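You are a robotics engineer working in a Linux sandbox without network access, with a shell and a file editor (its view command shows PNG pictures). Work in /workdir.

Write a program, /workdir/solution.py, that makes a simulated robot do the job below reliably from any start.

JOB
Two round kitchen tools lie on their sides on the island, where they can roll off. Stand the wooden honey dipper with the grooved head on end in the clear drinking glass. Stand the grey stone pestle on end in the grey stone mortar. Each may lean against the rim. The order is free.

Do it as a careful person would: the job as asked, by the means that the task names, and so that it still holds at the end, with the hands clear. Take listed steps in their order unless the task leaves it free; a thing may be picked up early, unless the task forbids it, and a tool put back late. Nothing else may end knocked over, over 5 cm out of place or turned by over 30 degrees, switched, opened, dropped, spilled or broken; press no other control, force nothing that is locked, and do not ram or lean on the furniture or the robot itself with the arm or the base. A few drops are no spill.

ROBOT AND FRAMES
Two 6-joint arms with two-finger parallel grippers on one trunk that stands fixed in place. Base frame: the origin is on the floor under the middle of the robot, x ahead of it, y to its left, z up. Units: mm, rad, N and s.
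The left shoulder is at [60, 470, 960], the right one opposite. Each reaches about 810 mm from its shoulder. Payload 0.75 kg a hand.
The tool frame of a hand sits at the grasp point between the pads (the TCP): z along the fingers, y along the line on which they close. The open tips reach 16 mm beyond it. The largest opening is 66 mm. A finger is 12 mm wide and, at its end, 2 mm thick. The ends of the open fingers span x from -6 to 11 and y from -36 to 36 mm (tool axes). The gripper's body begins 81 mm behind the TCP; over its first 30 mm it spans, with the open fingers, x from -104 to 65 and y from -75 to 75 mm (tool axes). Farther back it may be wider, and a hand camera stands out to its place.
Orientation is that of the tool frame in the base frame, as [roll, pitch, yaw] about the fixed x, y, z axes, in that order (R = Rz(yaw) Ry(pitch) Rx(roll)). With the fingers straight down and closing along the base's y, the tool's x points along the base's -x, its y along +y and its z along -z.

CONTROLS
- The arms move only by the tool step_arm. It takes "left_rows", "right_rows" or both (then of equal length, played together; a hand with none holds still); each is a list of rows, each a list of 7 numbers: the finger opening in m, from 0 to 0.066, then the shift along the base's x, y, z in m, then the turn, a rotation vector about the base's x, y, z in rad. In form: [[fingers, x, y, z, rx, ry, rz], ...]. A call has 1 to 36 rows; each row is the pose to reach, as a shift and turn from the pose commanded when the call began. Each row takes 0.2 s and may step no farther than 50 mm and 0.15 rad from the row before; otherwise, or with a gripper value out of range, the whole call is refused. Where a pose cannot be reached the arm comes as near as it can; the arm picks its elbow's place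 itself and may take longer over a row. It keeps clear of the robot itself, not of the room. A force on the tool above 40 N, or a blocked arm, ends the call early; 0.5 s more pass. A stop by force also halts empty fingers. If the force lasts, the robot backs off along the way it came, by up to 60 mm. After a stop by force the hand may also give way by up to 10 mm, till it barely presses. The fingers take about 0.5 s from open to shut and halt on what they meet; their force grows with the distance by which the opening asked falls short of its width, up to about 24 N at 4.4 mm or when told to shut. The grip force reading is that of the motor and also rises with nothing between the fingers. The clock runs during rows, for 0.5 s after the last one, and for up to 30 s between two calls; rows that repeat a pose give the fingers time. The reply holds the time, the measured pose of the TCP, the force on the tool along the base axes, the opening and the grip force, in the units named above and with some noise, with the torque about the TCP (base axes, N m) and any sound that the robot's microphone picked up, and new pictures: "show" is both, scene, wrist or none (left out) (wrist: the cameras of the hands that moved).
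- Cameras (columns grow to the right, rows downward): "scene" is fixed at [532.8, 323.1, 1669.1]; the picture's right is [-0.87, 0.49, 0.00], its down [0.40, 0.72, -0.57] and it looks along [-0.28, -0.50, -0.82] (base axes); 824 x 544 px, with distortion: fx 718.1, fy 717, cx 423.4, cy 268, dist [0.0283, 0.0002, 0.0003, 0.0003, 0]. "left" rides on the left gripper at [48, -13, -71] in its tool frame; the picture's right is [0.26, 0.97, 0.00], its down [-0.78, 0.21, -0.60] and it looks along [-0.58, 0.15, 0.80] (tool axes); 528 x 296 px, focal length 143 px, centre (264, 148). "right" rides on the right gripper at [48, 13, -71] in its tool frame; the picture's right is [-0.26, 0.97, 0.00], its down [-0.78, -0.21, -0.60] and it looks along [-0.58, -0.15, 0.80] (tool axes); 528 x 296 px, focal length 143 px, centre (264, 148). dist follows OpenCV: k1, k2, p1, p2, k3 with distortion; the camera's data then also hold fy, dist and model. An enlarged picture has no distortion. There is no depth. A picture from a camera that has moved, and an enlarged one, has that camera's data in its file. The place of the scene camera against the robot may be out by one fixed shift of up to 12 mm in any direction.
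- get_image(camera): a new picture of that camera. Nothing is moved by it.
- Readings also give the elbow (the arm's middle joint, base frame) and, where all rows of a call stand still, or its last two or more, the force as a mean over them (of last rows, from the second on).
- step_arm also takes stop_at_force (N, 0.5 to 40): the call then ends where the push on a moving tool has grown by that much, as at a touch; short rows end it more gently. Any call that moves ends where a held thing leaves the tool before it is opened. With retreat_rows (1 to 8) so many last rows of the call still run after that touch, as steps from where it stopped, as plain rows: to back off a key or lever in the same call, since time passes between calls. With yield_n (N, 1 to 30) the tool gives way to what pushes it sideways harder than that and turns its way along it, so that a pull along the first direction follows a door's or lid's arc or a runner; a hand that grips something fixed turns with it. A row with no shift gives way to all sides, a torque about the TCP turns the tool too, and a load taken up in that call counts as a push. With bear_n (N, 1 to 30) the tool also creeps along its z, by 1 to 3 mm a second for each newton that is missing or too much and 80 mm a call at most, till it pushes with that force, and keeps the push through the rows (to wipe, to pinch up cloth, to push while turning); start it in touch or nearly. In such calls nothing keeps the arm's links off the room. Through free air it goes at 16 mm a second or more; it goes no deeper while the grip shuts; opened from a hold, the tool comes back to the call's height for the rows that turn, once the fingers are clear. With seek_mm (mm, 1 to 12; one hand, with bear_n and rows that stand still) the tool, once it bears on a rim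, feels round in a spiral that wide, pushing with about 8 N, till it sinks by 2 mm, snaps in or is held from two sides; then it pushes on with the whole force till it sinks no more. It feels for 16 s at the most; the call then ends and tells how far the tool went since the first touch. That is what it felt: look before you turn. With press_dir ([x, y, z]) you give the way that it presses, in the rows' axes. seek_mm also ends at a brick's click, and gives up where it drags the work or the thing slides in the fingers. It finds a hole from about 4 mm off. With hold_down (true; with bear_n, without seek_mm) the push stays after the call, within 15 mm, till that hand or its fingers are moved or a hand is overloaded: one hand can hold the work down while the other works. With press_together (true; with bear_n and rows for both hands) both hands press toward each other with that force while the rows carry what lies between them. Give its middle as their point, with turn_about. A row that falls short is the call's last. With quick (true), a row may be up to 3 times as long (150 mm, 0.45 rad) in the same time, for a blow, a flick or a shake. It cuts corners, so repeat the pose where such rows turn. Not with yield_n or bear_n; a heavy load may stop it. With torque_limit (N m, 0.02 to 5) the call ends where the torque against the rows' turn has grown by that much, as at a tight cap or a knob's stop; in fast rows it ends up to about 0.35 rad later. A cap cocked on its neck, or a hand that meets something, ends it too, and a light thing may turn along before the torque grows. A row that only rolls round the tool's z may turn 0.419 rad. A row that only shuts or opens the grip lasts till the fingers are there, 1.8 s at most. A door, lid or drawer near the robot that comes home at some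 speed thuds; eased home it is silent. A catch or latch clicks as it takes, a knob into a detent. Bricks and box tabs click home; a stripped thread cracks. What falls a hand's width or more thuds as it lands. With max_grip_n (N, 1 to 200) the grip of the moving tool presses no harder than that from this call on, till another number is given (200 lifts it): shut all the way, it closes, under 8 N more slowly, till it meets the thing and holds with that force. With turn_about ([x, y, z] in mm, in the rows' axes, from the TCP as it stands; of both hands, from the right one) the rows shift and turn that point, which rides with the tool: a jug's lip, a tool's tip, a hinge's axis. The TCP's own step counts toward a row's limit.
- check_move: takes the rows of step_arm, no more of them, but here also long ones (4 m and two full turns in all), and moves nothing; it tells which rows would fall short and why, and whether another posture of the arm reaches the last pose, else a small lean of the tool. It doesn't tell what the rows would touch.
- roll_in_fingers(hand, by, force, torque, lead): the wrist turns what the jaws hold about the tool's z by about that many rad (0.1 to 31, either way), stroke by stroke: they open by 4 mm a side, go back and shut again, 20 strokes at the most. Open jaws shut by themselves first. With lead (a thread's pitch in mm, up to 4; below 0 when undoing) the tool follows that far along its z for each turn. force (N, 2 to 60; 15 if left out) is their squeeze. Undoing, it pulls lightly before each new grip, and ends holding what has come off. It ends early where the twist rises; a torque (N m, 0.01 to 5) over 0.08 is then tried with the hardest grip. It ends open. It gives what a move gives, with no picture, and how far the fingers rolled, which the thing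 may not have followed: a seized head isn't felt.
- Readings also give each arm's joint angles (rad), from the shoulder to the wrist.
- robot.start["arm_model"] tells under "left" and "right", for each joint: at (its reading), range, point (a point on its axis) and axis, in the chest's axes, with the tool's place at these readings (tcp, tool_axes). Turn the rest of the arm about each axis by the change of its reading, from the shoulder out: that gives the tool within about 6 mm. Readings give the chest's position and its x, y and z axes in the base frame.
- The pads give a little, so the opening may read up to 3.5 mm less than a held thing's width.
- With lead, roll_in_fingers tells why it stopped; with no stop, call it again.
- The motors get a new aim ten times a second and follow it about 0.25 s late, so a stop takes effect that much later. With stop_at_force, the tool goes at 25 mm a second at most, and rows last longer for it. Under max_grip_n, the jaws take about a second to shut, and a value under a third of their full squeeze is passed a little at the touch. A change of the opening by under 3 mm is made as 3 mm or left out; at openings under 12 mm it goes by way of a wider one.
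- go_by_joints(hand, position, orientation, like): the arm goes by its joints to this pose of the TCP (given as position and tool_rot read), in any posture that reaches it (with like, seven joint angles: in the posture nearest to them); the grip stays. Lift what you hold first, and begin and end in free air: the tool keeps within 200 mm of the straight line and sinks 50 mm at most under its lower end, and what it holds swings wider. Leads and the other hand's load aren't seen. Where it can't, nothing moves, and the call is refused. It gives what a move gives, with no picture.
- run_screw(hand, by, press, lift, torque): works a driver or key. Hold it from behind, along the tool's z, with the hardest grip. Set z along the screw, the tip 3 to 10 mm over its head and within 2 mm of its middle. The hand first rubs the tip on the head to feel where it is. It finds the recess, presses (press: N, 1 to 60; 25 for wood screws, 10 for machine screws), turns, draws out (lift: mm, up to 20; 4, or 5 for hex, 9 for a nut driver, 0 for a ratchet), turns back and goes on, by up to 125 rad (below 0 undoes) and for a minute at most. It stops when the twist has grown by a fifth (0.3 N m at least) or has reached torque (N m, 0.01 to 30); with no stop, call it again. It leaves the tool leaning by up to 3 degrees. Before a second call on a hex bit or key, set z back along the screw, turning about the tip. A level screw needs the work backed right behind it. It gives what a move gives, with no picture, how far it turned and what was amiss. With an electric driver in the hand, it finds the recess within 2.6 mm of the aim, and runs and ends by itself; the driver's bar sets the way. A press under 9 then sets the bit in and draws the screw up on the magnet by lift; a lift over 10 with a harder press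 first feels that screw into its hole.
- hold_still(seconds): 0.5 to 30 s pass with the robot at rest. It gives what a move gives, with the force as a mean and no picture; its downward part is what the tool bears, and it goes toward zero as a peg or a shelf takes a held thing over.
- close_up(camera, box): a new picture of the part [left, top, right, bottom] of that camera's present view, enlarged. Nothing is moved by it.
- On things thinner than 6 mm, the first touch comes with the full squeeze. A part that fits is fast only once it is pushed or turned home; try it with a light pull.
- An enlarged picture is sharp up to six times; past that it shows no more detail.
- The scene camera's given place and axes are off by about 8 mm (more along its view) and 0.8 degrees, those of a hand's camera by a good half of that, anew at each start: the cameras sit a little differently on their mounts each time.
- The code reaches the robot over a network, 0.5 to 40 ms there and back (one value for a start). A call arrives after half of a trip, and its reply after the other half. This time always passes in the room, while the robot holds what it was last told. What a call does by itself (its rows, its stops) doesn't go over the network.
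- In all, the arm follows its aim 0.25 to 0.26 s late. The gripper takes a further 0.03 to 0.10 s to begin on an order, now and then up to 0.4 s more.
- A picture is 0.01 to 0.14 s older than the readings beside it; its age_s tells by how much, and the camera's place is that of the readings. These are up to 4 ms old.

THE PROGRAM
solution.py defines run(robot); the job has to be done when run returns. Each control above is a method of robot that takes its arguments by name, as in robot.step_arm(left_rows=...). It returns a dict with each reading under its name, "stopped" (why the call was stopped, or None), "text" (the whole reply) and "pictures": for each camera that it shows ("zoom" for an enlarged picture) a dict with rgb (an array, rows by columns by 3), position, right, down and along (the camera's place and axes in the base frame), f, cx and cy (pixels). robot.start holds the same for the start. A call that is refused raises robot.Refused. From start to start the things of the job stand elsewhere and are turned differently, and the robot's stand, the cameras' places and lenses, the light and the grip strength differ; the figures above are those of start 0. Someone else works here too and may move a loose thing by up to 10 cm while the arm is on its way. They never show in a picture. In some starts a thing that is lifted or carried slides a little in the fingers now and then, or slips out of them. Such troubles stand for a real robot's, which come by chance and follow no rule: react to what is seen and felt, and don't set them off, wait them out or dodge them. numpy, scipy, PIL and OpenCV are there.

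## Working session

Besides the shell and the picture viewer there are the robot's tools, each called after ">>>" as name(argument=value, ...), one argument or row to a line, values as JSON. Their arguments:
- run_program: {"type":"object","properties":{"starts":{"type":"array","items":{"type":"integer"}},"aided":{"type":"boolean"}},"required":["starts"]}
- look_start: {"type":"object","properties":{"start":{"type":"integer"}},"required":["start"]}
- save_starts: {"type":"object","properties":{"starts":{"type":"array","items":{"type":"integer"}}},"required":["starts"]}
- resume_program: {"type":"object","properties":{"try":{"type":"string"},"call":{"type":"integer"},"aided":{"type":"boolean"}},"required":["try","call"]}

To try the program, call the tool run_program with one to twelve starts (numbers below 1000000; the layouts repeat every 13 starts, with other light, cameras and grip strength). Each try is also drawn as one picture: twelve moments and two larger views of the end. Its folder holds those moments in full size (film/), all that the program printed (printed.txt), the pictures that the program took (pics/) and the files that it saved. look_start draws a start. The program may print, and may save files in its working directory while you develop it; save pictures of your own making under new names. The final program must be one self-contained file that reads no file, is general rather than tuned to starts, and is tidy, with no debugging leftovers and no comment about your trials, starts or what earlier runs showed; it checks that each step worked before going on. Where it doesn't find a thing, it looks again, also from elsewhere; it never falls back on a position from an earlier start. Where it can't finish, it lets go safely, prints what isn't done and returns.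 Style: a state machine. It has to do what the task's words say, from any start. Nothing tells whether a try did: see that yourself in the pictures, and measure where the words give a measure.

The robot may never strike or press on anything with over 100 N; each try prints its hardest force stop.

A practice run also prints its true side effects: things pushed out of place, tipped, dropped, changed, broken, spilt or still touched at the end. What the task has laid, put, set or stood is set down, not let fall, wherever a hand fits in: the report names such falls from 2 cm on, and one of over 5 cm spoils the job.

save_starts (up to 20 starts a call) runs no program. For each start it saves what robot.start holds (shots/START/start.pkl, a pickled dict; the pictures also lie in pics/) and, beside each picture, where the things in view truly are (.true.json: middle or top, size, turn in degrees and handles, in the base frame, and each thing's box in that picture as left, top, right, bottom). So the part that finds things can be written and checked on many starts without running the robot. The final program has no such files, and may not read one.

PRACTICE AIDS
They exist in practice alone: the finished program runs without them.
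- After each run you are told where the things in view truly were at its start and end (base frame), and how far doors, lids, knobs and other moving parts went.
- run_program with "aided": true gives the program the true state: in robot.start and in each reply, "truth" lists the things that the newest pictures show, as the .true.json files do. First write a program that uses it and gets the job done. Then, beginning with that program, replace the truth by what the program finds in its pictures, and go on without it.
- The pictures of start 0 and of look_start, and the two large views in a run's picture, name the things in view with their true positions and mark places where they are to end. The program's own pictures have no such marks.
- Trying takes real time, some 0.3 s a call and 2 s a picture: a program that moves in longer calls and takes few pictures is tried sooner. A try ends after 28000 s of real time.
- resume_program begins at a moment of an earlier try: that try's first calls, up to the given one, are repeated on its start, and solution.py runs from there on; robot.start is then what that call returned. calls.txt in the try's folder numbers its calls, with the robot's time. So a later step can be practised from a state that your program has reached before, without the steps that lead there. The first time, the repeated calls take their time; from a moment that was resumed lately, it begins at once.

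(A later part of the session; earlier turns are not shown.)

```bash
cd /workdir && cat src/p2_plan.py src/p3_robot.py
```

```text
# ---------------------------------------------------------------- reach and room

SHOULDER = {"left": vec(60, 470, 960), "right": vec(60, -470, 960)}
UPPER_ARM, FOREARM, HAND, ELBOW_OFFSET = 305.9, 300.0, 199.7, 0.1974
JOINT_LOW = np.array([-3.054, -1.815, 0.035, -3.054, 0.1, -3.054])
JOINT_HIGH = np.array([3.054, 1.221, 3.106, 3.054, 2.199, 3.054])
FLANGE = about(1, np.pi / 2)
FINGERS_DOWN = about(0, np.pi)
HOVER, LOW, OVER_RIM = 105.0, 35.0, 42.0
CLUTTER_TOP = TABLE + 105.0


def forward(hand, q):
    """The tool's pose and the elbow's place at joint angles q."""
    swivel = about(2, q[..., 0])
    elbow = SHOULDER[hand] + (swivel @ about(1, q[..., 1] + ELBOW_OFFSET))[..., 2] * UPPER_ARM
    forearm = swivel @ about(1, q[..., 1] + q[..., 2] - np.pi / 2)
    rot = forearm @ about(0, q[..., 3]) @ about(1, q[..., 4]) @ about(0, q[..., 5]) @ FLANGE
    return Pose(elbow + forearm[..., 0] * FOREARM + rot[..., 2] * HAND, rot), elbow


def inverse(hand, pose):
    """The joint angles for a pose, and its slack to the arm's limits (below 0: out of reach)."""
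    wrist = pose.at - pose.rot[..., 2] * HAND - SHOULDER[hand]
    span, rise = size(wrist), np.arctan2(wrist[..., 2], size(flat(wrist)))
    upper, lower = (np.arccos(np.clip((a * a + span * span - b * b) / (2 * a * span), -1, 1))
                    for a, b in ((UPPER_ARM, FOREARM), (FOREARM, UPPER_ARM)))
    forearm = about(2, bearing(wrist)) @ about(1, lower - rise)
    m = np.swapaxes(forearm, -1, -2) @ pose.rot @ FLANGE.T
    q = vec(bearing(wrist), np.pi / 2 - rise - upper - ELBOW_OFFSET, upper + lower + ELBOW_OFFSET,
            np.arctan2(m[..., 1, 0], -m[..., 2, 0]), np.arccos(np.clip(m[..., 0, 0], -1, 1)),
            np.arctan2(m[..., 0, 1], m[..., 0, 2]))
    to_limits = 2 * np.minimum(q - JOINT_LOW, JOINT_HIGH - q).min(axis=-1)
    return q, np.minimum(to_limits, (UPPER_ARM + FOREARM - span) / 100)


def slack(hand, *poses):
    return np.min([inverse(hand, pose)[1] for pose in poses], axis=0)


def strain(hand, *poses):
    """A cost that grows as the poses near the arm's limits, and is endless beyond them."""
    spare = slack(hand, *poses)
    return np.where(spare > 0.05, 250 * (0.45 - spare).clip(0) ** 2, np.inf)


def hand_balls(gap):
    """Rows of x, y, z, radius that fill the hand, in tool axes."""
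    finger = [(-1, 1, 14, 2), (8, 1, 14, 2), (-3, 4, 0, 5), (9, 4, 0, 5), (-8, 7, -18, 7),
              (13, 7, -18, 7), (-12, 12, -38, 11), (16, 12, -38, 11), (-16, 15, -58, 14), (16, 15, -58, 14)]
    fingers = [(x, side * (gap / 2 + y), z, r) for side in (-1, 1) for x, y, z, r in finger]
    rail = [(x, y, -96, 15) for x in (-16, 16) for y in np.linspace(-62, 62, 7)]
    cameras = [(57, -15, -81, 14), (57, 15, -81, 14), (38, 0, -88, 15)]
    cameras += [(x, y, z, 18) for x, z in ((-72, -122), (-101, -120), (-100, -137)) for y in (-8, 8)]
    return np.array(fingers + rail + cameras + [(0, 0, z, 38) for z in (-135, -170, -200)], float)


def screened(points, eye, hand, pose, gap):
    """Which points the hand at this pose, or its forearm, hides from the eye."""
    balls = hand_balls(gap)
    elbow = forward(hand, inverse(hand, pose)[0])[1][..., None, :]
    centres = pose.to_base(balls[:, :3])
    forearm = elbow + np.linspace(0, 0.85, 6)[:, None] * (centres[..., -1:, :] - elbow)
    centres = np.concatenate([centres, forearm], axis=-2) - eye
    radii = np.concatenate([balls[:, 3] + 3, np.full(6, 42.0)])
    along = unit(points - eye) @ np.swapaxes(centres, -1, -2)
    aside = (centres ** 2).sum(axis=-1)[..., None, :] - along ** 2
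    return ((aside < radii ** 2) & (along < size(points - eye)[..., None] + 5)).any(axis=-1)


@dataclass
class Room:
    """The island: upright posts (x, y, top, radius), a map of gaps to clutter, its near edge's x."""
    posts: np.ndarray
    clutter: np.ndarray
    edge: float

    def clearance(self, poses, balls, table_above=0.0):
        """The least gap of the balls to anything; those up to table_above in size may touch the top."""
        points, radii = poses.to_base(balls[:, :3]), balls[:, 3]
        x, y, z = np.moveaxis(points, -1, 0)
        i, j = (np.clip((v - grid[0]) / MAP_STEP, 0, len(grid) - 1).astype(int)
                for v, grid in ((x, MAP_X), (y, MAP_Y)))
        sides = [(self.clutter[i, j], CLUTTER_TOP)]
        sides += [(np.hypot(x - px, y - py) - radius, top) for px, py, top, radius in self.posts]
        gaps = np.where(radii > table_above, z - TABLE, np.inf)
        for aside, top in sides:
            gaps = np.minimum(gaps, np.where((aside > 0) & (z > top), np.hypot(aside, z - top),
                                             np.maximum(aside, z - top)))
        return (gaps - radii).min(axis=-1)


# ---------------------------------------------------------------- planning

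@dataclass
class Stand:
    """How a held rod is stood up: the hand's pose while the rod hangs over the pot."""
    merit: float
    over: Pose


@dataclass(frozen=True)
class Grip:
    """How a hand takes a lying rod.

    side: +1 with the head toward the tool's x, else -1. s: the distance from the head's tip.
    tilt: of the fingers toward the head; roll: about the rod; skew: about the vertical.
    draw: how far the hovering hand stays back toward its shoulder."""
    hand: str
    side: int
    s: float
    tilt: float
    gap: float = WIDEST
    roll: float = 0.0
    skew: float = 0.0
    draw: float = 0.0

    def pose(self, rod, line):
        """The hand's pose round the rod, with the fingertips on the island."""
        yaw = bearing(-line.axis) + self.skew + (0.0 if self.side > 0 else np.pi)
        rot = about(2, yaw) @ FINGERS_DOWN @ about(0, self.roll) @ about(1, self.side * self.tilt)
        tips = vec(np.array([-5, 5])[:, None], np.array([-1, 1]) * (rod.radius(self.s) + 1), 16)
        lowest = (rot[..., 2, :] @ tips.reshape(4, 3).T).min(axis=-1)
        depth = (line.at(self.s)[2] + lowest - TABLE) / rot[..., 2, 2]
        return Pose(line.at(self.s) - apply(rot, PAD + vec(0, 0, depth)), rot)

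    def early(self, rod):
        """How much higher than shut the open fingers meet the island."""
        return abs(self.roll) * (self.gap / 2 - rod.radius(self.s))

    def hover(self, pose):
        return pose.shifted(UP * HOVER + unit(flat(SHOULDER[self.hand] - pose.at))
                            * np.asarray(self.draw)[..., None])

    def rate(self, rod, line, room):
        """The merit of this grip, or minus infinity where it can't be made."""
        pose = self.pose(rod, line)
        low, hover = pose.shifted(UP * LOW), self.hover(pose)
        way = [pose, low, Pose((low.at + hover.at) / 2, pose.rot)]
        free = np.min([room.clearance(p, hand_balls(self.gap), 8.0) for p in way], axis=0)
        tips = pose.to_base(vec(0, np.array([-0.5, 0.5]) * self.gap, 16))
        dangling = ((tips[..., 0] < room.edge + 10) & (tips[..., 2] < tips[..., ::-1, 2] + 3)).any(axis=-1)
        merit = (np.minimum(free, 24) - strain(self.hand, pose, low, hover) - 0.03 * self.draw - 20 * dangling
                 - (25 if rod.wooden else 15) * np.abs(self.roll) - 30 * np.abs(self.skew)
                 - 0.15 * (WIDEST - self.gap))
        return np.where(free > 1, merit, -np.inf)


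def held_line(pose, line):
    """A rod in tool axes, once the fingers have shut on it and squared it."""
    own = pose.own(line)
    return Line(own.tip * [1, 0, 1], unit(own.axis * [1, 0, 1]))


def resting_depth(rod, upright):
    """How far under its pot's rim the middle of a standing rod's head is; upright is its axis' z."""
    s, radius = rod.profile[0]
    return rod.pot.height - rod.pot.floor - radius - (rod.head[0] - s) * upright


def seat(rod, axis, rim):
    """The middle of a rod's head when it stands along axis in its pot, with its handle on the rim."""
    pot, upright = rod.pot, axis[..., 2:]
    depth = resting_depth(rod, upright)
    handle = (depth * np.sqrt(1 - upright ** 2) + rod.radius(85)) / upright
    play = 0.7 * (pot.bore - rod.head[1])
    return rim - UP * depth + unit(flat(axis) + [1e-6, 0, 0]) * np.clip(pot.bore - handle, -play, play)


def plan_stand(hand, rod, held, rim, room, eye, near=None):
    """The best way to stand the held rod in the pot with that rim, or None.

    Where the hand is over the pot already, near is its pose."""
    turn, veer = np.array(list(product(np.radians(np.arange(-75, 76, 15)),
                                       np.radians([0, -45, 45, -90, 90, 180])))).T
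    heading = bearing(rim - SHOULDER[hand]) + turn
    axis = np.cos(rod.lean) * UP + np.sin(rod.lean) * level(heading + veer)
    rot = frame(axis, level(heading)) @ frame(held.axis, UP).T
    head = seat(rod, axis, rim)
    leant = Pose(head - apply(rot, held.at(rod.head[0])), rot)
    down = leant.shifted(flat(rim - head))
    over = down.shifted(UP * (rod.pot.height - rod.pot.floor + OVER_RIM))
    balls = hand_balls(2 * rod.radius(110) + 16)
    free = np.min([room.clearance(pose, balls) for pose in (down, leant)], axis=0)
    shown = 1 - screened(over.to_base(held.at(np.linspace(5, 85, 6))), eye, hand, over, 20).mean(axis=-1)
    merit = (np.minimum(free, 24) - strain(hand, over, leant, leant.shifted(withdrawal(leant)))
             + 14 * shown - 2 * np.abs(turn) - 5 * np.abs(np.sin(veer)) - 1.5 * np.abs(veer))
    if near is not None:
        merit -= 25 * size(turn_between(near.rot, rot))
    merit = np.where(free > 1, merit, -np.inf)
    k = merit.argmax()
    return Stand(merit[k], over[k]) if np.isfinite(merit[k]) else None


def withdrawal(pose):
    """The shift that takes the open fingers off a standing rod."""
    return UP * 15 - pose.rot[..., 2] * 65


def plan_grip(rod, line, rim, room, eye, like=None):
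    """The best grip on the lying rod from which it can be stood in its pot, or None.

    Awkward grips are tried only where no easy one is found. With like, the grip keeps that
    one's hand and side."""
    ways = list(product(SHOULDER, (1, -1))) if like is None else [(like.hand, like.side)]
    easy = rod.grips[:2], rod.gaps[:2], (-0.3, -0.15, 0.0, 0.17, 0.34, 0.5), 0.15, 0.12
    awkward = rod.grips, rod.gaps[1:], np.linspace(-0.75, 0.75, 11), 0.22, 0.28
    best, best_merit = None, -np.inf
    for places, gaps, tilts, roll_step, skew_step in (easy, awkward):
        roll, skew, draw = np.array(list(product(roll_step * np.array([0, -1, 1, -2, 2, -3, 3]),
                                                 (0, -skew_step, skew_step), (0, 35, 70)))).T
        for (hand, side), s, tilt in product(ways, places, tilts):
            plain = Grip(hand, side, s, tilt)
            choices = [replace(plain, gap=gap, roll=roll, skew=skew, draw=draw) for gap in gaps]
            merits = np.array([choice.rate(rod, line, room) for choice in choices])
            if not np.isfinite(merits.max()):
                continue
            stand = plan_stand(hand, rod, held_line(plain.pose(rod, line), line), rim, room, eye)
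            if stand is None:
                continue
            overhang = abs(s - rod.grips[0]) * (0.25 if rod.wooden else 1.2)
            merit = merits.max() + stand.merit + 6 * side - overhang - 4 * abs(tilt - 0.25)
            if merit > best_merit:
                g, k = np.unravel_index(merits.argmax(), merits.shape)
                best_merit, best = merit, replace(choices[g], roll=roll[k], skew=skew[k], draw=draw[k])
        if best is not None:
            break
    return best


def plan_lift(hand, rod, pose, held, room):
    """Where to lift a rod to: up, and away from the island's edge as far as the room allows."""
    inward, draw = np.array(list(product((0, 20, 40, 60), (0, 35, 70)))).T
    aside = vec(inward, 0, 0) + unit(flat(SHOULDER[hand] - pose.at)) * draw[:, None]
    rots = np.broadcast_to(pose.rot, (len(aside), 3, 3))
    middle, top = (Pose(pose.at + (aside + UP * HOVER) * share, rots) for share in (0.5, 1.0))
    free = np.minimum(room.clearance(middle, hand_balls(30)),
                      room.clearance(Pose(pose.at + aside, rots), rod.balls(held), np.inf))
    inside = rod.middle(top.carrying(held))[:, 0] - room.edge
    return top[np.argmax(np.minimum(free, 35) + 200 * np.minimum(slack(hand, top), 0.15)
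                         + 0.3 * np.minimum(inside, 120) - 0.05 * size(aside))]


def plan_lookout(place, room):
    """The hand, and its pose, from which to look at a place on the island; None if out of reach."""
    spin, lean, back = np.array(list(product(np.radians(np.arange(0, 360, 45)),
                                             (0.0, 0.2, 0.4, 0.6, 0.8), (130, 170, 210)))).T
    best, best_merit = None, -np.inf
    for hand, shoulder in SHOULDER.items():
        rot = about(2, bearing(place - shoulder)) @ about(1, -lean) @ about(2, spin) @ FINGERS_DOWN
        poses = Pose(place - apply(rot, vec(15, 0, back)), rot)
        free = room.clearance(poses, hand_balls(WIDEST))
        merit = np.where(free > 25, -strain(hand, poses) - 20 * lean - 0.1 * abs(back - 170), -np.inf)
        if merit.max() > best_merit:
            best, best_merit = (hand, poses[merit.argmax()]), merit.max()
    return best


def plan_swing(hand, start, end, room, load=None):
    """A long way between two poses, arched over what stands about; a load stays over the island."""
    t = np.linspace(0, 1, 401)[:, None]
    arch = np.sqrt(np.sin(np.pi * t).clip(0))
    q = (1 - t) * inverse(hand, start)[0] + t * inverse(hand, end)[0]
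    ways = [(900 * lift, forward(hand, q - arch * [0, lift, 0, 0, 0, 0])[0])
            for lift in (0.0, 0.06, 0.12, 0.2, 0.3, 0.45)]
    balls, rots = hand_balls(WIDEST), ways[0][1].rot
    if load is not None:
        balls, centre = np.vstack([hand_balls(30), load]), load[:, :3].mean(axis=0)
        straight = (1 - t) * start.to_base(centre) + t * end.to_base(centre) - apply(rots, centre)
        ways += [(2 * lift + inward, Pose(straight + arch * [inward, 0, lift], rots))
                 for lift, inward in product((0, 30, 60, 100), (0, 30))]

    def cost(way):
        effort, poses = way[0], way[1][::10]
        joints, spare = inverse(hand, poses)
        effort += np.sum((40 - room.clearance(poses, balls)).clip(0) ** 2 + (30 - 100 * spare).clip(0) ** 2)
        if load is not None:
            drooped = Pose(poses.at, np.broadcast_to(np.eye(3), poses.rot.shape))
            head = np.array([[0, 0, -size(load[0, :3]), load[0, 3]]])
            effort += np.sum((20 - room.clearance(drooped, head, np.inf)).clip(0) ** 2)
            effort += 0.05 * np.sum((room.edge + 110 - poses.carrying(Line(centre, UP)).tip[:, 0]).clip(0) ** 2)
        awkward = spare.min() < min(spare[0], spare[-1], 0.05) - 0.01 or abs(np.diff(joints, axis=0)).max() > 0.5
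        return effort + 1e6 * awkward

    return min(ways, key=cost)[1]


# ---------------------------------------------------------------- the robot

DEAD_BAND = np.array([0.005, 0.034, 0.008, 0.0, 0.0, 0.0])


class Setback(Exception):
    """A step did not work; the message says how."""


class Arm:
    """One arm with its fingers and its camera."""

    def __init__(self, robot, hand):
        self.robot, self.hand, self.readings = robot, hand, robot.start
        self.gap, self.sides = self.opening, np.zeros(6)
        self.mount = fit_mount(View(robot.start["pictures"][hand]), self.pose, self.gap)
        self.parked = Pose(vec(280, 450 * np.sign(SHOULDER[hand][1]), 1170), about(2, np.pi) @ FINGERS_DOWN)

    @property
    def pose(self):
        return Pose(np.array(self.readings[self.hand + "_position"], float),
                    Rotation.from_euler("xyz", self.readings[self.hand + "_tool_rot"]).as_matrix())

    @property
    def opening(self):
        return float(self.readings[self.hand + "_opening"])

    def look(self, shift=0.0):
        """A new picture; shift is how far the hand is known to be from where it is read."""
        picture = self.robot.get_image(camera=self.hand)["pictures"][self.hand]
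        return View(picture, self.pose.rot @ self.mount + shift)

    def past_friction(self, poses):
        """The poses to ask for: a joint that turns back has to be taken across its dead band."""
        last = inverse(self.hand, self.pose)[0]
        begun, extra, asked = self.sides.copy(), np.zeros(6), []
        for pose in poses:
            q = inverse(self.hand, pose)[0]
            moved = abs(q - last) > 0.003
            self.sides, last = np.where(moved, np.sign(q - last), self.sides), np.where(moved, q, last)
            extra += np.clip((self.sides - begun) * DEAD_BAND / 2 - extra, -0.02, 0.02)
            plain, past = forward(self.hand, q)[0], forward(self.hand, q + extra)[0]
            asked.append(Pose(pose.at + past.at - plain.at, past.rot @ plain.rot.T @ pose.rot))
        return asked

    def follow(self, poses):
        self.play(self.past_friction(poses + poses[-1:]))

    def play(self, poses):
        """Asks for the poses, a row each."""
        origin, rows = self.pose, []
        for k, pose in enumerate(poses):
            turn = turn_between(origin.rot, pose.rot)
            rows.append([float(v) for v in (self.gap / 1000, *(pose.at - origin.at) / 1000, *turn)])
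            if len(rows) == 36 or size(turn) > 2.8 or k == len(poses) - 1:
                self.readings = self.robot.step_arm(**{self.hand + "_rows": rows})
                if self.readings["stopped"]:
                    self.sides = np.zeros(6)
                    raise Setback(self.readings["stopped"])
                origin, rows = pose, []

    def move(self, goal, step=15.0):
        """Goes along a straight line."""
        start = self.pose
        shift, turn = goal.at - start.at, turn_between(start.rot, goal.rot)
        count = int(max(size(shift) / step, size(turn) / 0.08)) + 1
        self.follow([Pose(start.at + shift * t, turned(turn * t) @ start.rot)
                     for t in np.arange(1, count + 1) / count])

    def descend(self, goal, step):
        """Goes along a straight line that has to be free."""
        self.move(goal, step)
        if self.pose.at[2] > goal.at[2] + 17:
            raise Setback("something holds the hand up")

    def bring(self, point, target, step=15.0):
        """Shifts a point (tool axes) across and down to a target, making up for the soft joints."""
        for _ in range(3):
            short = np.minimum(target - self.pose.to_base(point), [np.inf, np.inf, 0.0])
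            if size(short * [1, 1, 0.5]) < 3:
                break
            self.descend(self.pose.shifted(short), step)

    def swing(self, goal, room, load=None):
        """Goes a longer way; load is the balls of what it carries, in tool axes."""
        way = plan_swing(self.hand, self.pose, goal, room, load)
        turns = size(turn_between(way.rot[:-1], way.rot[1:]))
        progress = np.cumsum(np.maximum(size(np.diff(way.at, axis=0)) / 32, turns / 0.115))
        count = int(progress[-1] * (1.55 if load is None else 1.9)) + 3
        t = np.arange(1, count + 1) / count
        eased = (t - np.sin(2 * np.pi * t) / (4 * np.pi)) * progress[-1]
        self.follow([way[k + 1] for k in np.searchsorted(progress, eased - 1e-9)])

    def fingers(self, gap, rows=1):
        self.gap = float(np.clip(gap, 0, WIDEST))
        self.play([self.pose] * (rows + 1))

    def sink(self, lowest):
        """Sinks in short steps to a height, or till the hand stays put. Returns its lag at the end."""
        lags, patience = [0.0], 3
        while patience and sum(lags) < 32 and self.pose.at[2] > lowest + 1.5:
            before = self.pose
            step = min(5.0, before.at[2] - lowest)
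            self.move(before.shifted(-UP * step), step=3.0)
            lags.append(step - (before.at[2] - self.pose.at[2]))
            patience = 1 if lags[-1] < 0.72 * step else patience - 1
        return sum(lags[-2:])

    def touch_down(self, lowest):
        """Sinks till the hand rests on something, and takes the push off again."""
        lag = self.sink(lowest)
        if lag > 3:
            self.play([self.pose.shifted(UP * lag)])

    def ease_up(self, by):
        """Raises a resting hand a little, feeling its way across the joints' dead band."""
        rest = self.pose
        for step in [7.0] + [2.5] * 9:
            self.play([self.pose.shifted(UP * step)])
            if self.pose.at[2] > rest.at[2] + by:
                break
        self.sides = np.sign(inverse(self.hand, rest.shifted(UP * 5))[0] - inverse(self.hand, rest)[0])

    def rise(self, height):
        """Goes up to a height, drawing back toward the shoulder as far as the reach needs."""
        pose = self.pose
        if pose.at[2] < height - 10:
            goals = [pose.shifted(UP * (height - pose.at[2]) + unit(flat(SHOULDER[self.hand] - pose.at)) * draw)
                     for draw in (0, 30, 60, 90)]
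            self.move(max(goals, key=lambda goal: min(slack(self.hand, goal), 0.05)))

    def park(self, room):
        if size(self.parked.at - self.pose.at) > 40:
            self.rise(TABLE + 125)
            self.gap = WIDEST
            self.swing(self.parked, room)


class Scene:
    """The fixed camera; bias is how far it has been found to sit off its given place."""

    def __init__(self, robot):
        self.robot, self.bias = robot, np.zeros(3)

    @property
    def fixed(self):
        return View(self.robot.start["pictures"]["scene"], self.bias)

    def look(self):
        return View(self.robot.get_image(camera="scene")["pictures"]["scene"], self.bias)

    def zoom(self, point, radius=110.0):
        view = self.fixed
        half = radius * view.scale(point)
        middle = np.clip(view.project(point), half, view.extent - half)
        box = [int(v) for v in (*(middle - half), *(middle + half))]
        return View(self.robot.close_up(camera="scene", box=box)["pictures"]["zoom"], self.bias)
```

```bash
cd /workdir && cat src/p4_job.py; cat dev/tr.sh dev/sum.py
```

```text
# ---------------------------------------------------------------- the job

TRIES = 12
LOOKOUTS = [vec(x, y, TABLE) for y in (0, -200, 200, -400, 400) for x in (370, 510)]


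def first_sure(fits):
    """The first of the (thing, support) pairs that is sure, else the best that is seen."""
    best = None, SEEN
    for fit in fits:
        if fit[1] > SURE:
            return fit
        best = max(best, fit, key=lambda pair: pair[1])
    return best


class Job:
    """The state machine: each state is a method that returns the next one."""

    def __init__(self, robot):
        self.robot, self.scene = robot, Scene(robot)
        self.arms = {hand: Arm(robot, hand) for hand in SHOULDER}
        self.clutter, self.edge = np.full((len(MAP_X), len(MAP_Y)), 500.0), 0.0
        self.rims, self.lying, self.standing, self.glimpsed = {}, {}, {}, {}
        self.searched, self.taken, self.released = set(), set(), set()
        self.tries, self.trouble = Counter(), {}
        self.rod = self.grip = self.arm = self.held = self.hanging = self.mismatch = None
        self.fumbles, self.felt = 0, 0.0

    def run(self):
        state = self.survey
        for _ in range(400):
            try:
                state = state()
            except (Setback, self.robot.Refused) as setback:
                print(f"{state.__name__}: {setback}")
                self.trouble[self.rod] = str(setback)
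                state = self.recover
            if state is None:
                break
        for rod in RODS:
            if rod in self.standing:
                print(f"The {rod.name} stands in the {rod.pot.name}.")
            else:
                print(f"NOT DONE: the {rod.name} is not seen standing in the {rod.pot.name}"
                      f" ({self.trouble.get(rod, 'not reached')}).")

    def room(self, without=None):
        posts = [(*rim, pot.radius) for pot, rim in self.rims.items()]
        for rod, line in {**self.lying, **self.standing}.items():
            if rod is not without:
                posts += [(x, y, z + r, r) for x, y, z, r in rod.balls(line)]
        return Room(np.array(posts), self.clutter, self.edge)

    def holding(self):
        return self.held is not None and self.arm.opening > self.rod.radius(120) * 0.8

    def correct_bias(self, by):
        """Shifts the scene camera, and with it all that was found in its pictures."""
        self.scene.bias, self.edge = self.scene.bias + by, self.edge + by[0]
        self.rims = {pot: rim + by for pot, rim in self.rims.items()}
        for lines in (self.lying, self.standing):
            lines.update({rod: line.shifted(by) for rod, line in lines.items()})

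    # ------------------------------------------------------------ finding things

    def find_pot(self, pot, view, closer, hidden=None):
        """The middle of the pot's rim, or None; closer(point) gives the picture to measure in."""
        def guesses():
            if pot in self.rims:
                yield self.rims[pot]
            yield from guess_pots(view, pot)

        fits = (fit_pot(closer(guess), pot, guess, 7.0, hidden) for guess in guesses() if view.shows(guess))
        return next((rim for rim, support in fits if support > (SEEN if hidden is None else 0.7)), None)

    def find_lying(self, rod, view, closer, hidden):
        def fits():
            for guess in guess_rods(view, rod):
                near = closer(rod.middle(guess))
                turned_round = lying(rod, *rod.middle(guess)[:2], bearing(guess.axis))
                line, support = max((fit_lying(near, rod, line, (10.0, 0.12, 1.0, 0.01), hidden)
                                     for line in (guess, turned_round)), key=lambda fit: fit[1])
                if all(size(flat(rod.middle(line) - rim)) > pot.bore for pot, rim in self.rims.items()):
                    yield line, support

        return first_sure(fits())

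    def find_rod(self, rod, view):
        """Notes where the scene camera shows the rod: standing in its pot, or lying."""
        for places in (self.standing, self.lying, self.glimpsed):
            places.pop(rod, None)
        rim = self.rims.get(rod.pot)
        upright, support = None, 0.0
        if rod in self.taken and rim is not None:
            upright, support = fit_standing(self.scene.zoom(rim), rod, rim)
            support += 0.12 if rod in self.released else -0.2
        if support < 0.95:
            mortar = self.rims.get(MORTAR)
            line, rival = self.find_lying(rod, view, self.scene.zoom,
                                          None if mortar is None else behind_wall(view.eye, mortar, MORTAR))
            if rival > support:
                if line is not None:
                    (self.lying if rival > SURE else self.glimpsed)[rod] = line
                return
        self.standing[rod] = upright

    def look_for(self, things, arm):
        """Notes those of the things that this hand's camera shows clearly."""
        view = arm.look()
        covered = behind_fingers(view, arm.pose, arm.opening)
        for thing in things:
            if isinstance(thing, Pot):
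                rim = self.find_pot(thing, view, lambda _: view, covered)
                if rim is not None:
                    self.rims[thing] = rim
            else:
                line, support = self.find_lying(thing, view, lambda _: view, covered)
                if support > SURE:
                    self.lying[thing] = line
                    self.searched.add(thing)

    def missing(self):
        return ([pot for pot in (MORTAR, GLASS) if pot not in self.rims]
                + [rod for rod in RODS if rod not in self.lying and rod not in self.standing])

    def sight(self, spread, allowed):
        """Looks at the lying rod from the hand. Returns whether it lies where it was thought to."""
        rod, arm, view = self.rod, self.arm, self.arm.look()
        thought = self.lying[rod]
        line, support = fit_lying(view, rod, thought, (spread, 0.12, 4.0, 0.04),
                                  behind_fingers(view, arm.pose, arm.opening))
        if support < (SURE if self.tries[rod] <= TRIES // 2 else SEEN):
            raise Setback(f"the {rod.name} is not under the hand")
        shift = flat(line.at(self.grip.s) - thought.at(self.grip.s))
        if size(shift) > allowed or line.axis @ thought.axis < np.cos(0.25):
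            if rod not in self.searched:
                self.mismatch = rod, thought, shift
                return False
        elif rod not in self.searched:
            self.correct_bias(shift)
        self.lying[rod] = line
        return True

    def look_at_hold(self, needed=SURE):
        """Measures, with the hand's own camera, how the rod sits in the fingers."""
        rod, arm = self.rod, self.arm
        if not self.holding():
            raise Setback(f"the {rod.name} has left the fingers")
        held, support = fit_held(arm.look(), rod, arm.pose, arm.opening + 2, self.held)
        if support > needed:
            self.held = held

    def look_at_hanging(self):
        """Measures the held rod and its pot's rim in one scene picture. Returns the rod's place."""
        rod, arm, pot = self.rod, self.arm, self.rod.pot
        view, pose = self.scene.zoom(self.rims[pot] + UP * 40, 135.0), arm.pose

        def covered(points):
            return screened(points, view.eye, arm.hand, pose, arm.opening)

        rim, support = fit_pot(view, pot, self.rims[pot], 5.0, covered)
        if support < SEEN:
            rim = self.find_pot(pot, self.scene.look(), self.scene.zoom, covered)
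        if rim is not None:
            self.rims[pot] = rim
        walled = behind_wall(view.eye, self.rims[pot], pot)
        self.hanging, support = fit_hanging(view, rod, pose, self.held,
                                            covered if pot.clear else lambda points: covered(points) | walled(points))
        if support < SEEN or size(np.cross(PAD - self.hanging.tip, self.hanging.axis)) > 36:
            raise Setback(f"the {rod.name} is not seen in the fingers")
        return pose.carrying(self.hanging)

    def bring_over(self, held, near=None):
        rod, room = self.rod, self.room(self.rod)
        stand = plan_stand(self.arm.hand, rod, held, self.rims[rod.pot], room, self.scene.fixed.eye, near)
        if stand is None:
            raise Setback(f"no room or reach at the {rod.pot.name}")
        self.arm.swing(stand.over, room, rod.balls(held))

    # ------------------------------------------------------------ states

    def survey(self):
        """With both arms aside, finds the pots and the rods in the scene picture."""
        for arm in self.arms.values():
            arm.park(self.room())
        view = self.scene.look()
        for pot in (MORTAR, GLASS):
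            rim = self.find_pot(pot, view, self.scene.zoom)
            self.rims.pop(pot, None)
            if rim is not None:
                self.rims[pot] = rim
        for rod in RODS:
            self.find_rod(rod, view)
        self.searched.clear()
        self.clutter, self.edge = clutter_gaps(view, self.room().posts), island_edge(view)
        if self.mismatch is not None:
            (rod, thought, shift), self.mismatch = self.mismatch, None
            if rod in self.lying and size(self.lying[rod].tip - thought.tip) < 6 and size(shift) < 70:
                self.correct_bias(shift)
        return self.search if self.missing() else self.choose

    def search(self):
        """Looks from the hands for what the scene camera doesn't show clearly."""
        places = [rod.middle(line) for rod, line in self.glimpsed.items()]
        if MORTAR in self.rims:
            rim, eye = self.rims[MORTAR], self.scene.fixed.eye
            places.append(rim + (rim - eye) * MORTAR.height / (eye[2] - rim[2]))
        for place in places + LOOKOUTS:
            wanted = [thing for thing in self.missing() if self.tries[thing] < TRIES]
            lookout = plan_lookout(place, self.room()) if wanted else None
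            if lookout is not None:
                arm = self.arms[lookout[0]]
                arm.swing(lookout[1], self.room())
                self.look_for(wanted, arm)
                arm.park(self.room())
        for thing in self.missing():
            self.tries[thing] += TRIES // 3
            self.trouble[thing] = "not found"
            if thing in self.glimpsed:
                self.lying[thing] = self.glimpsed[thing]
                self.searched.add(thing)
        return self.choose

    def choose(self):
        """Picks a rod that still lies, and a grip for it."""
        for rod in RODS:
            if rod in self.lying and rod.pot in self.rims and self.tries[rod] < TRIES:
                grip = plan_grip(rod, self.lying[rod], self.rims[rod.pot], self.room(rod), self.scene.fixed.eye)
                if grip is not None:
                    self.rod, self.grip, self.arm = rod, grip, self.arms[grip.hand]
                    self.tries[rod] += 1
                    return self.approach
                self.trouble[rod] = "no room or reach to take it"
        if any(self.tries[thing] < TRIES for thing in self.missing()):
            return self.survey
        return None

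    def approach(self):
        """Hovers over the rod and makes sure that it is still there."""
        rod, arm, grip = self.rod, self.arm, self.grip
        arm.gap = grip.gap
        arm.swing(grip.hover(grip.pose(rod, self.lying[rod])), self.room())
        if not self.sight(18.0, 20.0):
            return self.survey
        grip = plan_grip(rod, self.lying[rod], self.rims[rod.pot], self.room(rod), self.scene.fixed.eye, grip)
        if grip is None:
            return self.survey
        self.grip, arm.gap = grip, grip.gap
        return self.aim

    def aim(self):
        """Comes down close over the rod and looks once more."""
        self.arm.move(self.grip.pose(self.rod, self.lying[self.rod]).shifted(UP * LOW))
        return self.straddle if self.sight(8.0, 22.0) else self.survey

    def straddle(self):
        """Feels for the island's top with the open fingers, till the handle lies midway between them."""
        rod, arm, grip = self.rod, self.arm, self.grip
        arm.gap = grip.gap
        for _ in range(3):
            line = self.lying[rod]
            pose = grip.pose(rod, line).shifted(UP * grip.early(rod))
            arm.move(pose.shifted(UP * 22))
            arm.bring(PAD, pose.to_base(PAD) + UP * 10)
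            arm.touch_down(pose.at[2] - 18)
            self.felt = arm.pose.at[2] - pose.at[2]
            view = arm.look(UP * -self.felt)
            seen, support = fit_lying(view, rod, line, (4.0, 0.05, 1.0, 0.02),
                                      behind_fingers(view, arm.pose, arm.opening))
            arm.ease_up(1.8)
            across = unit(np.cross(UP, line.axis))
            off = (seen.at(grip.s) - line.at(grip.s)) @ across if support > SURE else 0.0
            if abs(off + (pose.at - arm.pose.at) @ across) < (4.0 if rod.wooden else 9.0):
                break
            self.lying[rod] = line.shifted(across * off)
        if self.felt > 17:
            raise Setback("the fingers don't get down to the island")
        return self.grasp

    def grasp(self):
        """Narrows the fingers just over the island's top, and shuts them on the handle."""
        rod, arm, grip, line = self.rod, self.arm, self.grip, self.lying[self.rod]
        level_shut, width = grip.pose(rod, line).at[2], 2 * rod.radius(grip.s)
        arm.sink(level_shut + self.felt + grip.early(rod) + 1.5)
        arm.fingers(width + 7)
        if arm.opening > width + 11 and grip.gap > width + 12:
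            arm.fingers(grip.gap)
            self.grip = replace(grip, gap=width + 12)
            return self.aim
        lowest = level_shut + self.felt + (-0.8 if rod.wooden else 3.0)
        arm.sink(lowest)
        if arm.pose.at[2] > lowest + 5:
            raise Setback(f"a finger rests on the {rod.name}")
        arm.fingers(0, rows=3)
        if not 0.5 * width < arm.opening < width + 7:
            raise Setback(f"the fingers missed the handle of the {rod.name}")
        self.held, self.fumbles = held_line(Pose(arm.pose.at - UP * self.felt, arm.pose.rot), line), 0
        self.taken.add(rod)
        self.released.discard(rod)
        return self.lift

    def lift(self):
        """Lifts the rod off the island and looks how it sits in the fingers."""
        arm = self.arm
        goal = plan_lift(arm.hand, self.rod, arm.pose, self.held, self.room(self.rod))
        arm.move(arm.pose.shifted(UP * 15), step=8.0)
        arm.move(goal, step=12.0)
        self.look_at_hold(SEEN)
        return self.carry

    def carry(self):
        """Turns the rod head down over its pot."""
        self.bring_over(self.held)
        return self.line_up

    def line_up(self):
        """Brings the head over the pot's middle, at the lean with which the rod is to stand."""
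        rod, arm = self.rod, self.arm
        for _ in range(4):
            self.look_at_hold()
            line = self.look_at_hanging()
            aside = size(flat(line.at(rod.head[0]) - self.rims[rod.pot]))
            if aside < 20 and abs(np.arccos(line.axis[2]) - rod.lean) < 0.1:
                return self.lower
            self.bring_over(self.hanging, near=arm.pose)
        raise Setback(f"the {rod.name} doesn't come to hang over the {rod.pot.name}")

    def lower(self):
        """Lowers the head through the rim and makes sure that it is inside."""
        rod, arm, pot = self.rod, self.arm, self.rod.pot
        head, above = self.hanging.at(rod.head[0]), self.rims[pot] + UP * rod.head[0]
        arm.bring(head, above + UP * 22)
        for depth in (12.0, pot.height - pot.floor - 30):
            arm.descend(arm.pose.shifted(above - UP * depth - arm.pose.to_base(head)), step=8.0)
        self.look_at_hold()
        line = self.look_at_hanging()
        if size(flat(line.at(rod.head[0]) - self.rims[pot])) > pot.bore - 5 or line.axis[2] < 0.8:
            raise Setback(f"the {rod.name} didn't go into the {pot.name}")
        return self.sound

    def sound(self):
        """Touches the pot's bottom: its height tells how far along the camera's view the rod truly is."""
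        rod, arm = self.rod, self.arm
        head = self.hanging.at(rod.head[0])
        bottom = self.rims[rod.pot][2] - resting_depth(rod, arm.pose.carrying(self.hanging).axis[2])
        arm.touch_down(arm.pose.at[2] - arm.pose.to_base(head)[2] + bottom - 24)
        ray = arm.pose.to_base(head) - self.scene.fixed.eye
        lower = arm.pose.to_base(head)[2] - bottom
        if lower > 26:
            raise Setback(f"the {rod.name} doesn't get down into the {rod.pot.name}")
        self.hanging = self.hanging.shifted(-ray * lower / ray[2] @ arm.pose.rot)
        arm.move(arm.pose.shifted(UP * 14), step=5.0)
        return self.set_down

    def set_down(self):
        """Moves the handle up to the rim and sets the head on the bottom."""
        rod, arm = self.rod, self.arm
        target = seat(rod, arm.pose.carrying(self.hanging).axis, self.rims[rod.pot])
        head = self.hanging.at(rod.head[0])
        arm.bring(head, target + UP * 14, step=5.0)
        arm.touch_down(arm.pose.at[2] - arm.pose.to_base(head)[2] + target[2] - 8)
        return self.release

    def release(self):
        """Eases the fingers open and draws them off the rod."""
        arm, width = self.arm, self.arm.opening
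        self.standing[self.rod] = arm.pose.carrying(self.hanging)
        self.lying.pop(self.rod)
        self.released.add(self.rod)
        self.held = None
        arm.fingers(width + 5, rows=2)
        arm.fingers(width + 18)
        arm.move(arm.pose.shifted(withdrawal(arm.pose)), step=10.0)
        arm.rise(TABLE + 200)
        return self.survey

    def recover(self):
        """After a setback: a rod that is still held is tried again or laid back; empty fingers open."""
        self.fumbles += 1
        if self.holding() and self.fumbles < 6:
            return self.back_off
        self.held = None
        if self.arm is not None and self.arm.gap < self.grip.gap:
            self.arm.ease_up(2.0)
            self.arm.fingers(self.grip.gap)
        return self.survey

    def back_off(self):
        """Takes the held rod up, clear of the rims."""
        lowest = self.arm.pose.carrying(self.held).tip[2]
        self.arm.rise(self.arm.pose.at[2] + TABLE + self.rod.pot.height + 30 - lowest)
        return self.carry if self.fumbles < 3 else self.lay_down

    def lay_down(self):
        """Lays the rod back where it was taken."""
        rod, arm = self.rod, self.arm
        pose = self.grip.pose(rod, self.lying[rod])
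        arm.swing(self.grip.hover(pose), self.room(rod), rod.balls(self.held))
        arm.move(pose.shifted(UP * 15), step=8.0)
        arm.touch_down(pose.at[2] - 3)
        self.held = None
        arm.fingers(self.grip.gap)
        return self.survey


def run(robot):
    Job(robot).run()
#!/bin/bash
# condensed trace
sed -e '/get_image/d;/close_up/d' -e 's/np.float64//g;s/\.0\([],]\)/\1/g;s/ rows / /;s/honey dipper/dip/;s/  */ /g;s/, /,/g' /workdir/runs/$1/trace.txt | awk '/STATE survey/{sv=1} /STATE choose/{sv=0} !(sv && /fit_(pot|lying)/ && (/sup 0\.[0-6]/ || /fit_pot/))' | cut -c1-${2:-140}
import sys,glob,pickle,numpy as np,re
for run in sorted(sum([glob.glob(f'/workdir/runs/{a}*') for a in sys.argv[1:]],[])):
    T=open(run+'/trace.txt').read().split('\n'); st=''; out=[]; z=None
    for l in T:
        w=l.split()
        if l.startswith('STATE'):
            st=w[1]; rod=w[2][:3]
            if st=='straddle': out.append('|'+rod)
            if st=='search': out.append('SEARCH')
            if st=='release': out.append('rel' + ('(touch)' if touched else '(free)'))
            touched=False
        elif 'fit_held' in l or 'fit_hanging' in l:
            m=re.search(r'lean (\d+) s (\d+) z0 (\S+) tilt (\S+) sup (\S+) err (.*)',l); e=m[6].replace('.0','').replace(' ','')
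            if 'fit_hanging' in l: out.append(f'L{m[1]}{e}')
            elif st=='lift': out.append(f's{m[2]}t{m[4]}/{m[5]}')
        elif 'lateral' in l: out.append(f'lat{float(w[1])+float(w[3]):.0f}/{w[5][1:]}')
        elif w[:1]==['felt']: out.append(f'f{float(w[1]):.0f}')
        elif 'sounded' in l: out.append('S'+l[10:].replace('.0','').replace(' ',''))
        elif '!!' in l: out.append('!'+st)
        elif ' 1 rows' in l and st=='set_down': touched=True
        if 'SHORT' in l: out.append('SHORT')
    print(run.split('start')[1],' '.join(out))
```

```bash
cd /workdir; python dev/sum.py 017; dev/tr.sh 017_start68 130 | head -90
```

```text
63 |pes lat-1/.95 f1 s97t-8/0.95 L22[4,9,7] L22[4,8,7] L22[2,7,4] S[-2,-1,-4] rel(touch) |hon lat-10/.93 lat4/.92 lat-6/.93 f-16 |hon lat1/.92 f7 !grasp |hon lat-7/.93 lat2/.92 f-6 !grasp |hon lat-2/.93 f-6 !grasp |hon lat1/.92 f-3 s127t16/0.92 L18[-6,2,-6] L18[-5,2,-5] S[2,0,4] rel(touch)
65 SEARCH |pes lat2/.93 f5 s116t29/0.88 L30[-1,5,-0] L21[1,5,1] L21[3,5,5] S[-2,1,-5] rel(touch) |hon lat-0/.92 f5 s123t15/0.91 L17[-4,15,-6] L17[-2,15,-7] L19[-3,15,-8] S[3,-4,8] rel(touch)
66 |pes lat-1/.92 f3 !lift |pes lat0/.93 f3 s103t56/0.86 L28[5,1,6] L23[4,-1,4] L21[4,-1,4] S[-2,0,-3] rel(free) |hon lat1/.92 f2 s129t15/0.92 L18[-1,-7,1] L18[0,-8,3] L18[1,-8,4] S[-3,2,-5] rel(touch)
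67 SEARCH !aim SEARCH |pes lat1/.93 f-2 s103t23/0.91 L21[-2,5,4] L17[-2,7,5] S[-0,-0,-1] rel(free) |hon lat-0/.92 f-0 s128t15/0.91 L23[1,-3,-2] L23[0,-2,-2] S[0,0,1] rel(touch)
68 SEARCH |pes lat1/.93 f-1 s114t46/0.93 L17[-3,6,1] L18[-3,6,-1] S[1,2,3] rel(touch) SEARCH |hon lat0/.92 f3 s123t4/0.92 L14[-3,11,-4] L14[-4,11,-6] S[1,2,6] rel(touch)
STATE survey None bias [0,0,0]
 1 t 5.2 l 23 [66,-1,365,63] -> [279.1,453.4,1177.6] F [9.4,-2.4,8.6] op 66.0 
 2 t 9.3 r 18 [66,-36,-285,62] -> [280.3,-450.5,1176.3] F [11.1,2.1,9.4] op 66.0 
STATE search None bias [0,0,0]
 5 t 17.5 l 36 [66,96,-344,-94] -> [370.5,113.1,1081.9] F [-9.9,12.7,-7.6] op 66.0 
 6 t 20.6 l 13 [66,-38,-83,-34] -> [332.8,27.4,1046.4] F [-5.8,10,-2.6] op 66.0 
 fit 4 fit_lying pestle [331,-257,917] yaw -26 lean 93 sup 0.88 err [-1,15,-2]
 fit 5 fit_lying pestle [335,-251,917] yaw 148 lean 93 sup 0.75 err [3,21,-2]
 fit 6 fit_lying dip [385,-11,908] yaw 76 lean 94 sup 0.95 err [-5,12,-4]
 8 t 34.4 l 36 [66,-13,378,126] -> [324.7,400.2,1173.9] F [10.5,-3.4,8.1] op 66.0 
 9 t 37.5 l 13 [66,-47,46,3] -> [275.8,448.6,1177.9] F [9.3,-1.9,9.1] op 66.0 
 10 t 45.2 l 36 [66,184,-344,-114] -> [453.7,107.6,1060.9] F [-9.7,8.7,-5.1] op 66.0 
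 11 t 47.8 l 10 [66,-9,-62,-28] -> [445.8,46.4,1031.7] F [-13.7,15.8,-5.7] op 66.0 
 13 t 55.9 l 36 [66,-139,380,150] -> [313.9,421.5,1185] F [9.7,-3.4,8.1] op 66.0 
 14 t 58.4 l 10 [66,-35,25,-7] -> [278.2,448.3,1180] F [8.6,-2.1,7.2] op 66.0 
 15 t 64.1 r 26 [66,91,240,-118] -> [365.2,-212.7,1056.3] F [-3.5,-4.1,-0.8] op 66.0 
 17 t 70.2 r 26 [66,-93,-239,119] -> [278.4,-451.5,1177.5] F [10.6,2.1,10.5] op 66.0 
 18 t 76.4 r 28 [66,202,224,-127] -> [474.1,-229.6,1048] F [-16.8,-8.9,-7.1] op 66.0 
 20 t 82.8 r 28 [66,-202,-222,127] -> [278.3,-448.2,1177.5] F [10.5,1.2,9.4] op 66.0 
STATE choose None bias [0,0,0]
STATE approach pestle Grip(hand='right',side=1,s=112,tilt=0.34,gap=66,roll=(0.0),skew=(0.0),draw=(0.0)) bias [0,0,0]
 21 t 90.8 r 36 [66,22,204,-162] -> [294.6,-244.1,1018.9] F [1.1,2.2,7.4] op 66.0 
 22 t 92.2 r 4 [66,-4,8,-6] -> [291.3,-236.5,1013] F [1.8,1.8,7.3] op 66.0 
 fit 15 fit_lying pestle [320,-262,917] yaw -33 lean 93 sup 0.89 err [-12,10,-2]
STATE aim pestle bias [0,0,0]
 24 t 94.4 r 6 [66,-5,-3,-62] -> [286,-239.9,950.5] F [1,2.5,7.4] op 66.0 
 fit 16 fit_lying pestle [322,-267,917] yaw -33 lean 93 sup 0.91 err [-10,5,-2]
STATE straddle pestle bias [0,0,0]
 26 t 95.7 r 2 [66,4,-6,-13] -> [288.2,-245.3,938.5] F [0.2,2,6.8] op 66.0 
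 27 t 96.6 r 2 [66,1,0,-13] -> [288.6,-246,925.3] F [0.5,3.1,6.9] op 66.0 
 resid [-0,-1,-0]
 28 t 97.7 r 3 [66,0,0,-5] -> [289.9,-245.4,920] F [0.3,2.7,7.2] op 66.0 
 29 t 98.8 r 3 [66,0,0,-5] -> [289.8,-245.1,915.2] F [1.6,2.4,6.6] op 66.0 
 30 t 100.0 r 3 [66,0,0,-5] -> [290.3,-244.9,914.7] F [-1,5.3,20.1] op 64.8 
 31 t 100.7 r 1 [66,0,0,5] -> [290,-245.3,914.8] F [-2,-0.2,4.9] op 65.8 
 lateral 0.91 hand 0.33 sup 0.93
 fit 17 fit_lying pestle [322,-268,917] yaw -34 lean 93 sup 0.93 err [-10,4,-2]
 33 t 101.8 r 1 [66,0,0,7] -> [289,-248.1,915.7] F [-4.6,-3.6,-5.2] op 66.0 
 34 t 102.5 r 1 [66,0,0,2] -> [288.9,-249.2,917] F [-3,-5.9,-6.7] op 66.0 
 felt -0.95
STATE grasp pestle bias [0,0,0]
 35 t 103.6 r 2 [33,0,0,0] -> [289.1,-249,917.4] F [-2.3,-5.1,-5.1] op 33.0 
 36 t 105.2 r 4 [0,0,0,0] -> [288.8,-248.9,917.6] F [-0.7,-1.2,0.4] op 26.4 
STATE lift pestle bias [0,0,0]
 37 t 106.3 r 3 [0,0,-0,15] -> [287.1,-250.2,925.4] F [0,-2.5,-13.7] op 26.4 
 38 t 108.8 r 10 [0,42,1,97] -> [330.7,-244.6,1022.5] F [-2.6,-4.7,-11] op 26.4 
 fit 18 fit_held pestle [361,-266,1006] yaw -34 lean 63 s 114 z0 0 tilt 46 sup 0.93 err [-8,5,-4]
STATE carry pestle bias [0,0,0]
 40 t 117.0 r 36 [0,140,64,142] -> [476.8,-174.5,1155.8] F [12.9,13.5,5.2] op 26.4 
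 41 t 119.7 r 11 [0,24,6,-43] -> [498.5,-176.1,1130.9] F [0.6,0.4,3.8] op 26.4 
STATE line_up pestle bias [0,0,0]
 fit 19 fit_held pestle [506,-175,1088] yaw 11 lean 17 s 117 z0 -2 tilt 45 sup 0.91 err [-6,1,1]
 fit 20 fit_pot mortar [516,-165,990] sup 0.82 err [-5,7]
 hangoff [3,4,0] 3.0
 fit 21 fit_hanging pestle [509,-170,1088] yaw 15 lean 17 s 118 z0 1 tilt 45 sup 0.92 err [-3,6,1]
STATE lower pestle bias [0,0,0]
 44 t 122.0 r 2 [0,-13,-1,15] -> [491,-172.2,1125.9] F [14.6,11.4,0] op 26.4 
 resid [-0,2,-3]
 45 t 123.5 r 5 [0,6,-2,-49] -> [490.3,-178.1,1094.2] F [1.2,2.1,5.5] op 26.4 
 resid [-2,-4,-1]
 46 t 124.8 r 4 [0,-0,6,-24] -> [490.3,-175.3,1071.3] F [1.5,2,4.2] op 26.4 
 resid [-1,-1,1]
 fit 22 fit_held pestle [498,-174,1028] yaw 12 lean 16 s 117 z0 -2 tilt 44 sup 0.93 err [-7,1,-2]
 fit 23 fit_pot mortar [516,-165,990] sup 0.88 err [-5,7]
 hangoff [3,4,0] 3.0
 fit 24 fit_hanging pestle [502,-169,1028] yaw 14 lean 18 s 118 z0 1 tilt 46 sup 0.92 err [-3,6,-1]
STATE sound pestle bias [0,0,0]
 49 t 127.3 r 3 [0,0,0,-5] -> [490.6,-174.6,1067.3] F [2.1,1.6,3.9] op 26.4 
 50 t 128.4 r 3 [0,0,0,-5] -> [489.7,-174.8,1062.1] F [0.9,1.3,4.3] op 26.4 
 51 t 129.5 r 3 [0,0,0,-5] -> [490.1,-174,1057.4] F [0.2,2,3.7] op 26.4 
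 52 t 130.7 r 3 [0,0,0,-5] -> [489.8,-174.2,1051.7] F [1.3,2.3,4.3] op 26.4 
 53 t 131.8 r 3 [0,-0,0,-5] -> [490.2,-173.7,1046.7] F [0.4,2.8,3.3] op 26.4 
 54 t 132.9 r 3 [0,-0,0,-5] -> [489.3,-173.9,1042.1] F [-0.5,2,4.2] op 26.4 
 55 t 134.1 r 3 [0,-0,0,-5] -> [489.9,-173.5,1038.2] F [1.4,1.9,4.2] op 26.4 
 56 t 135.2 r 3 [0,0,0,-5] -> [490.1,-173,1037.7] F [1.7,3.5,6.3] op 26.4 
 57 t 135.9 r 1 [0,0,0,6] -> [489.1,-172.4,1037.5] F [-2.5,-2.2,0] op 26.4 
 58 t 137.2 r 4 [0,-1,-1,35] -> [488.9,-172.2,1046.2] F [0.8,-0.5,-13.6] op 26.4 
 sounded [1,2,3]
STATE set_down pestle bias [0,0,0]
 59 t 139.0 r 6 [0,-22,-12,-3] -> [468.9,-181.2,1053.3] F [14.1,11.2,-2.5] op 26.4 
 resid [0,1,7]
 60 t 140.1 r 3 [0,2,2,-22] -> [467.4,-183.2,1047.7] F [0.5,3.8,2.8] op 26.4 
 61 t 141.2 r 3 [0,0,-0,-5] -> [467.4,-183.9,1043.5] F [1.4,2.1,4.2] op 26.4 
 62 t 142.4 r 3 [0,0,0,-5] -> [468.3,-182.9,1038.3] F [0.7,2.2,4] op 26.4 
 63 t 143.5 r 3 [0,0,0,-5] -> [467.9,-183.4,1036.6] F [0.2,0.4,4.9] op 26.4 
 64 t 144.6 r 3 [0,0,0,-5] -> [468.7,-183.4,1036.4] F [0.3,1.4,8.8] op 26.4 
 65 t 145.3 r 1 [0,0,0,8] -> [466.9,-183.1,1036.3] F [-4.3,-1.1,1] op 26.4 
STATE release pestle bias [0,0,0]
 66 t 146.5 r 3 [31,0,0,0] -> [466.7,-183.8,1035.2] F [-3.4,-1.4,0.2] op 31.4 
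 67 t 147.6 r 2 [44,0,0,0] -> [467,-184,1035.2] F [-1.5,-0.7,2.6] op 44.4 
```

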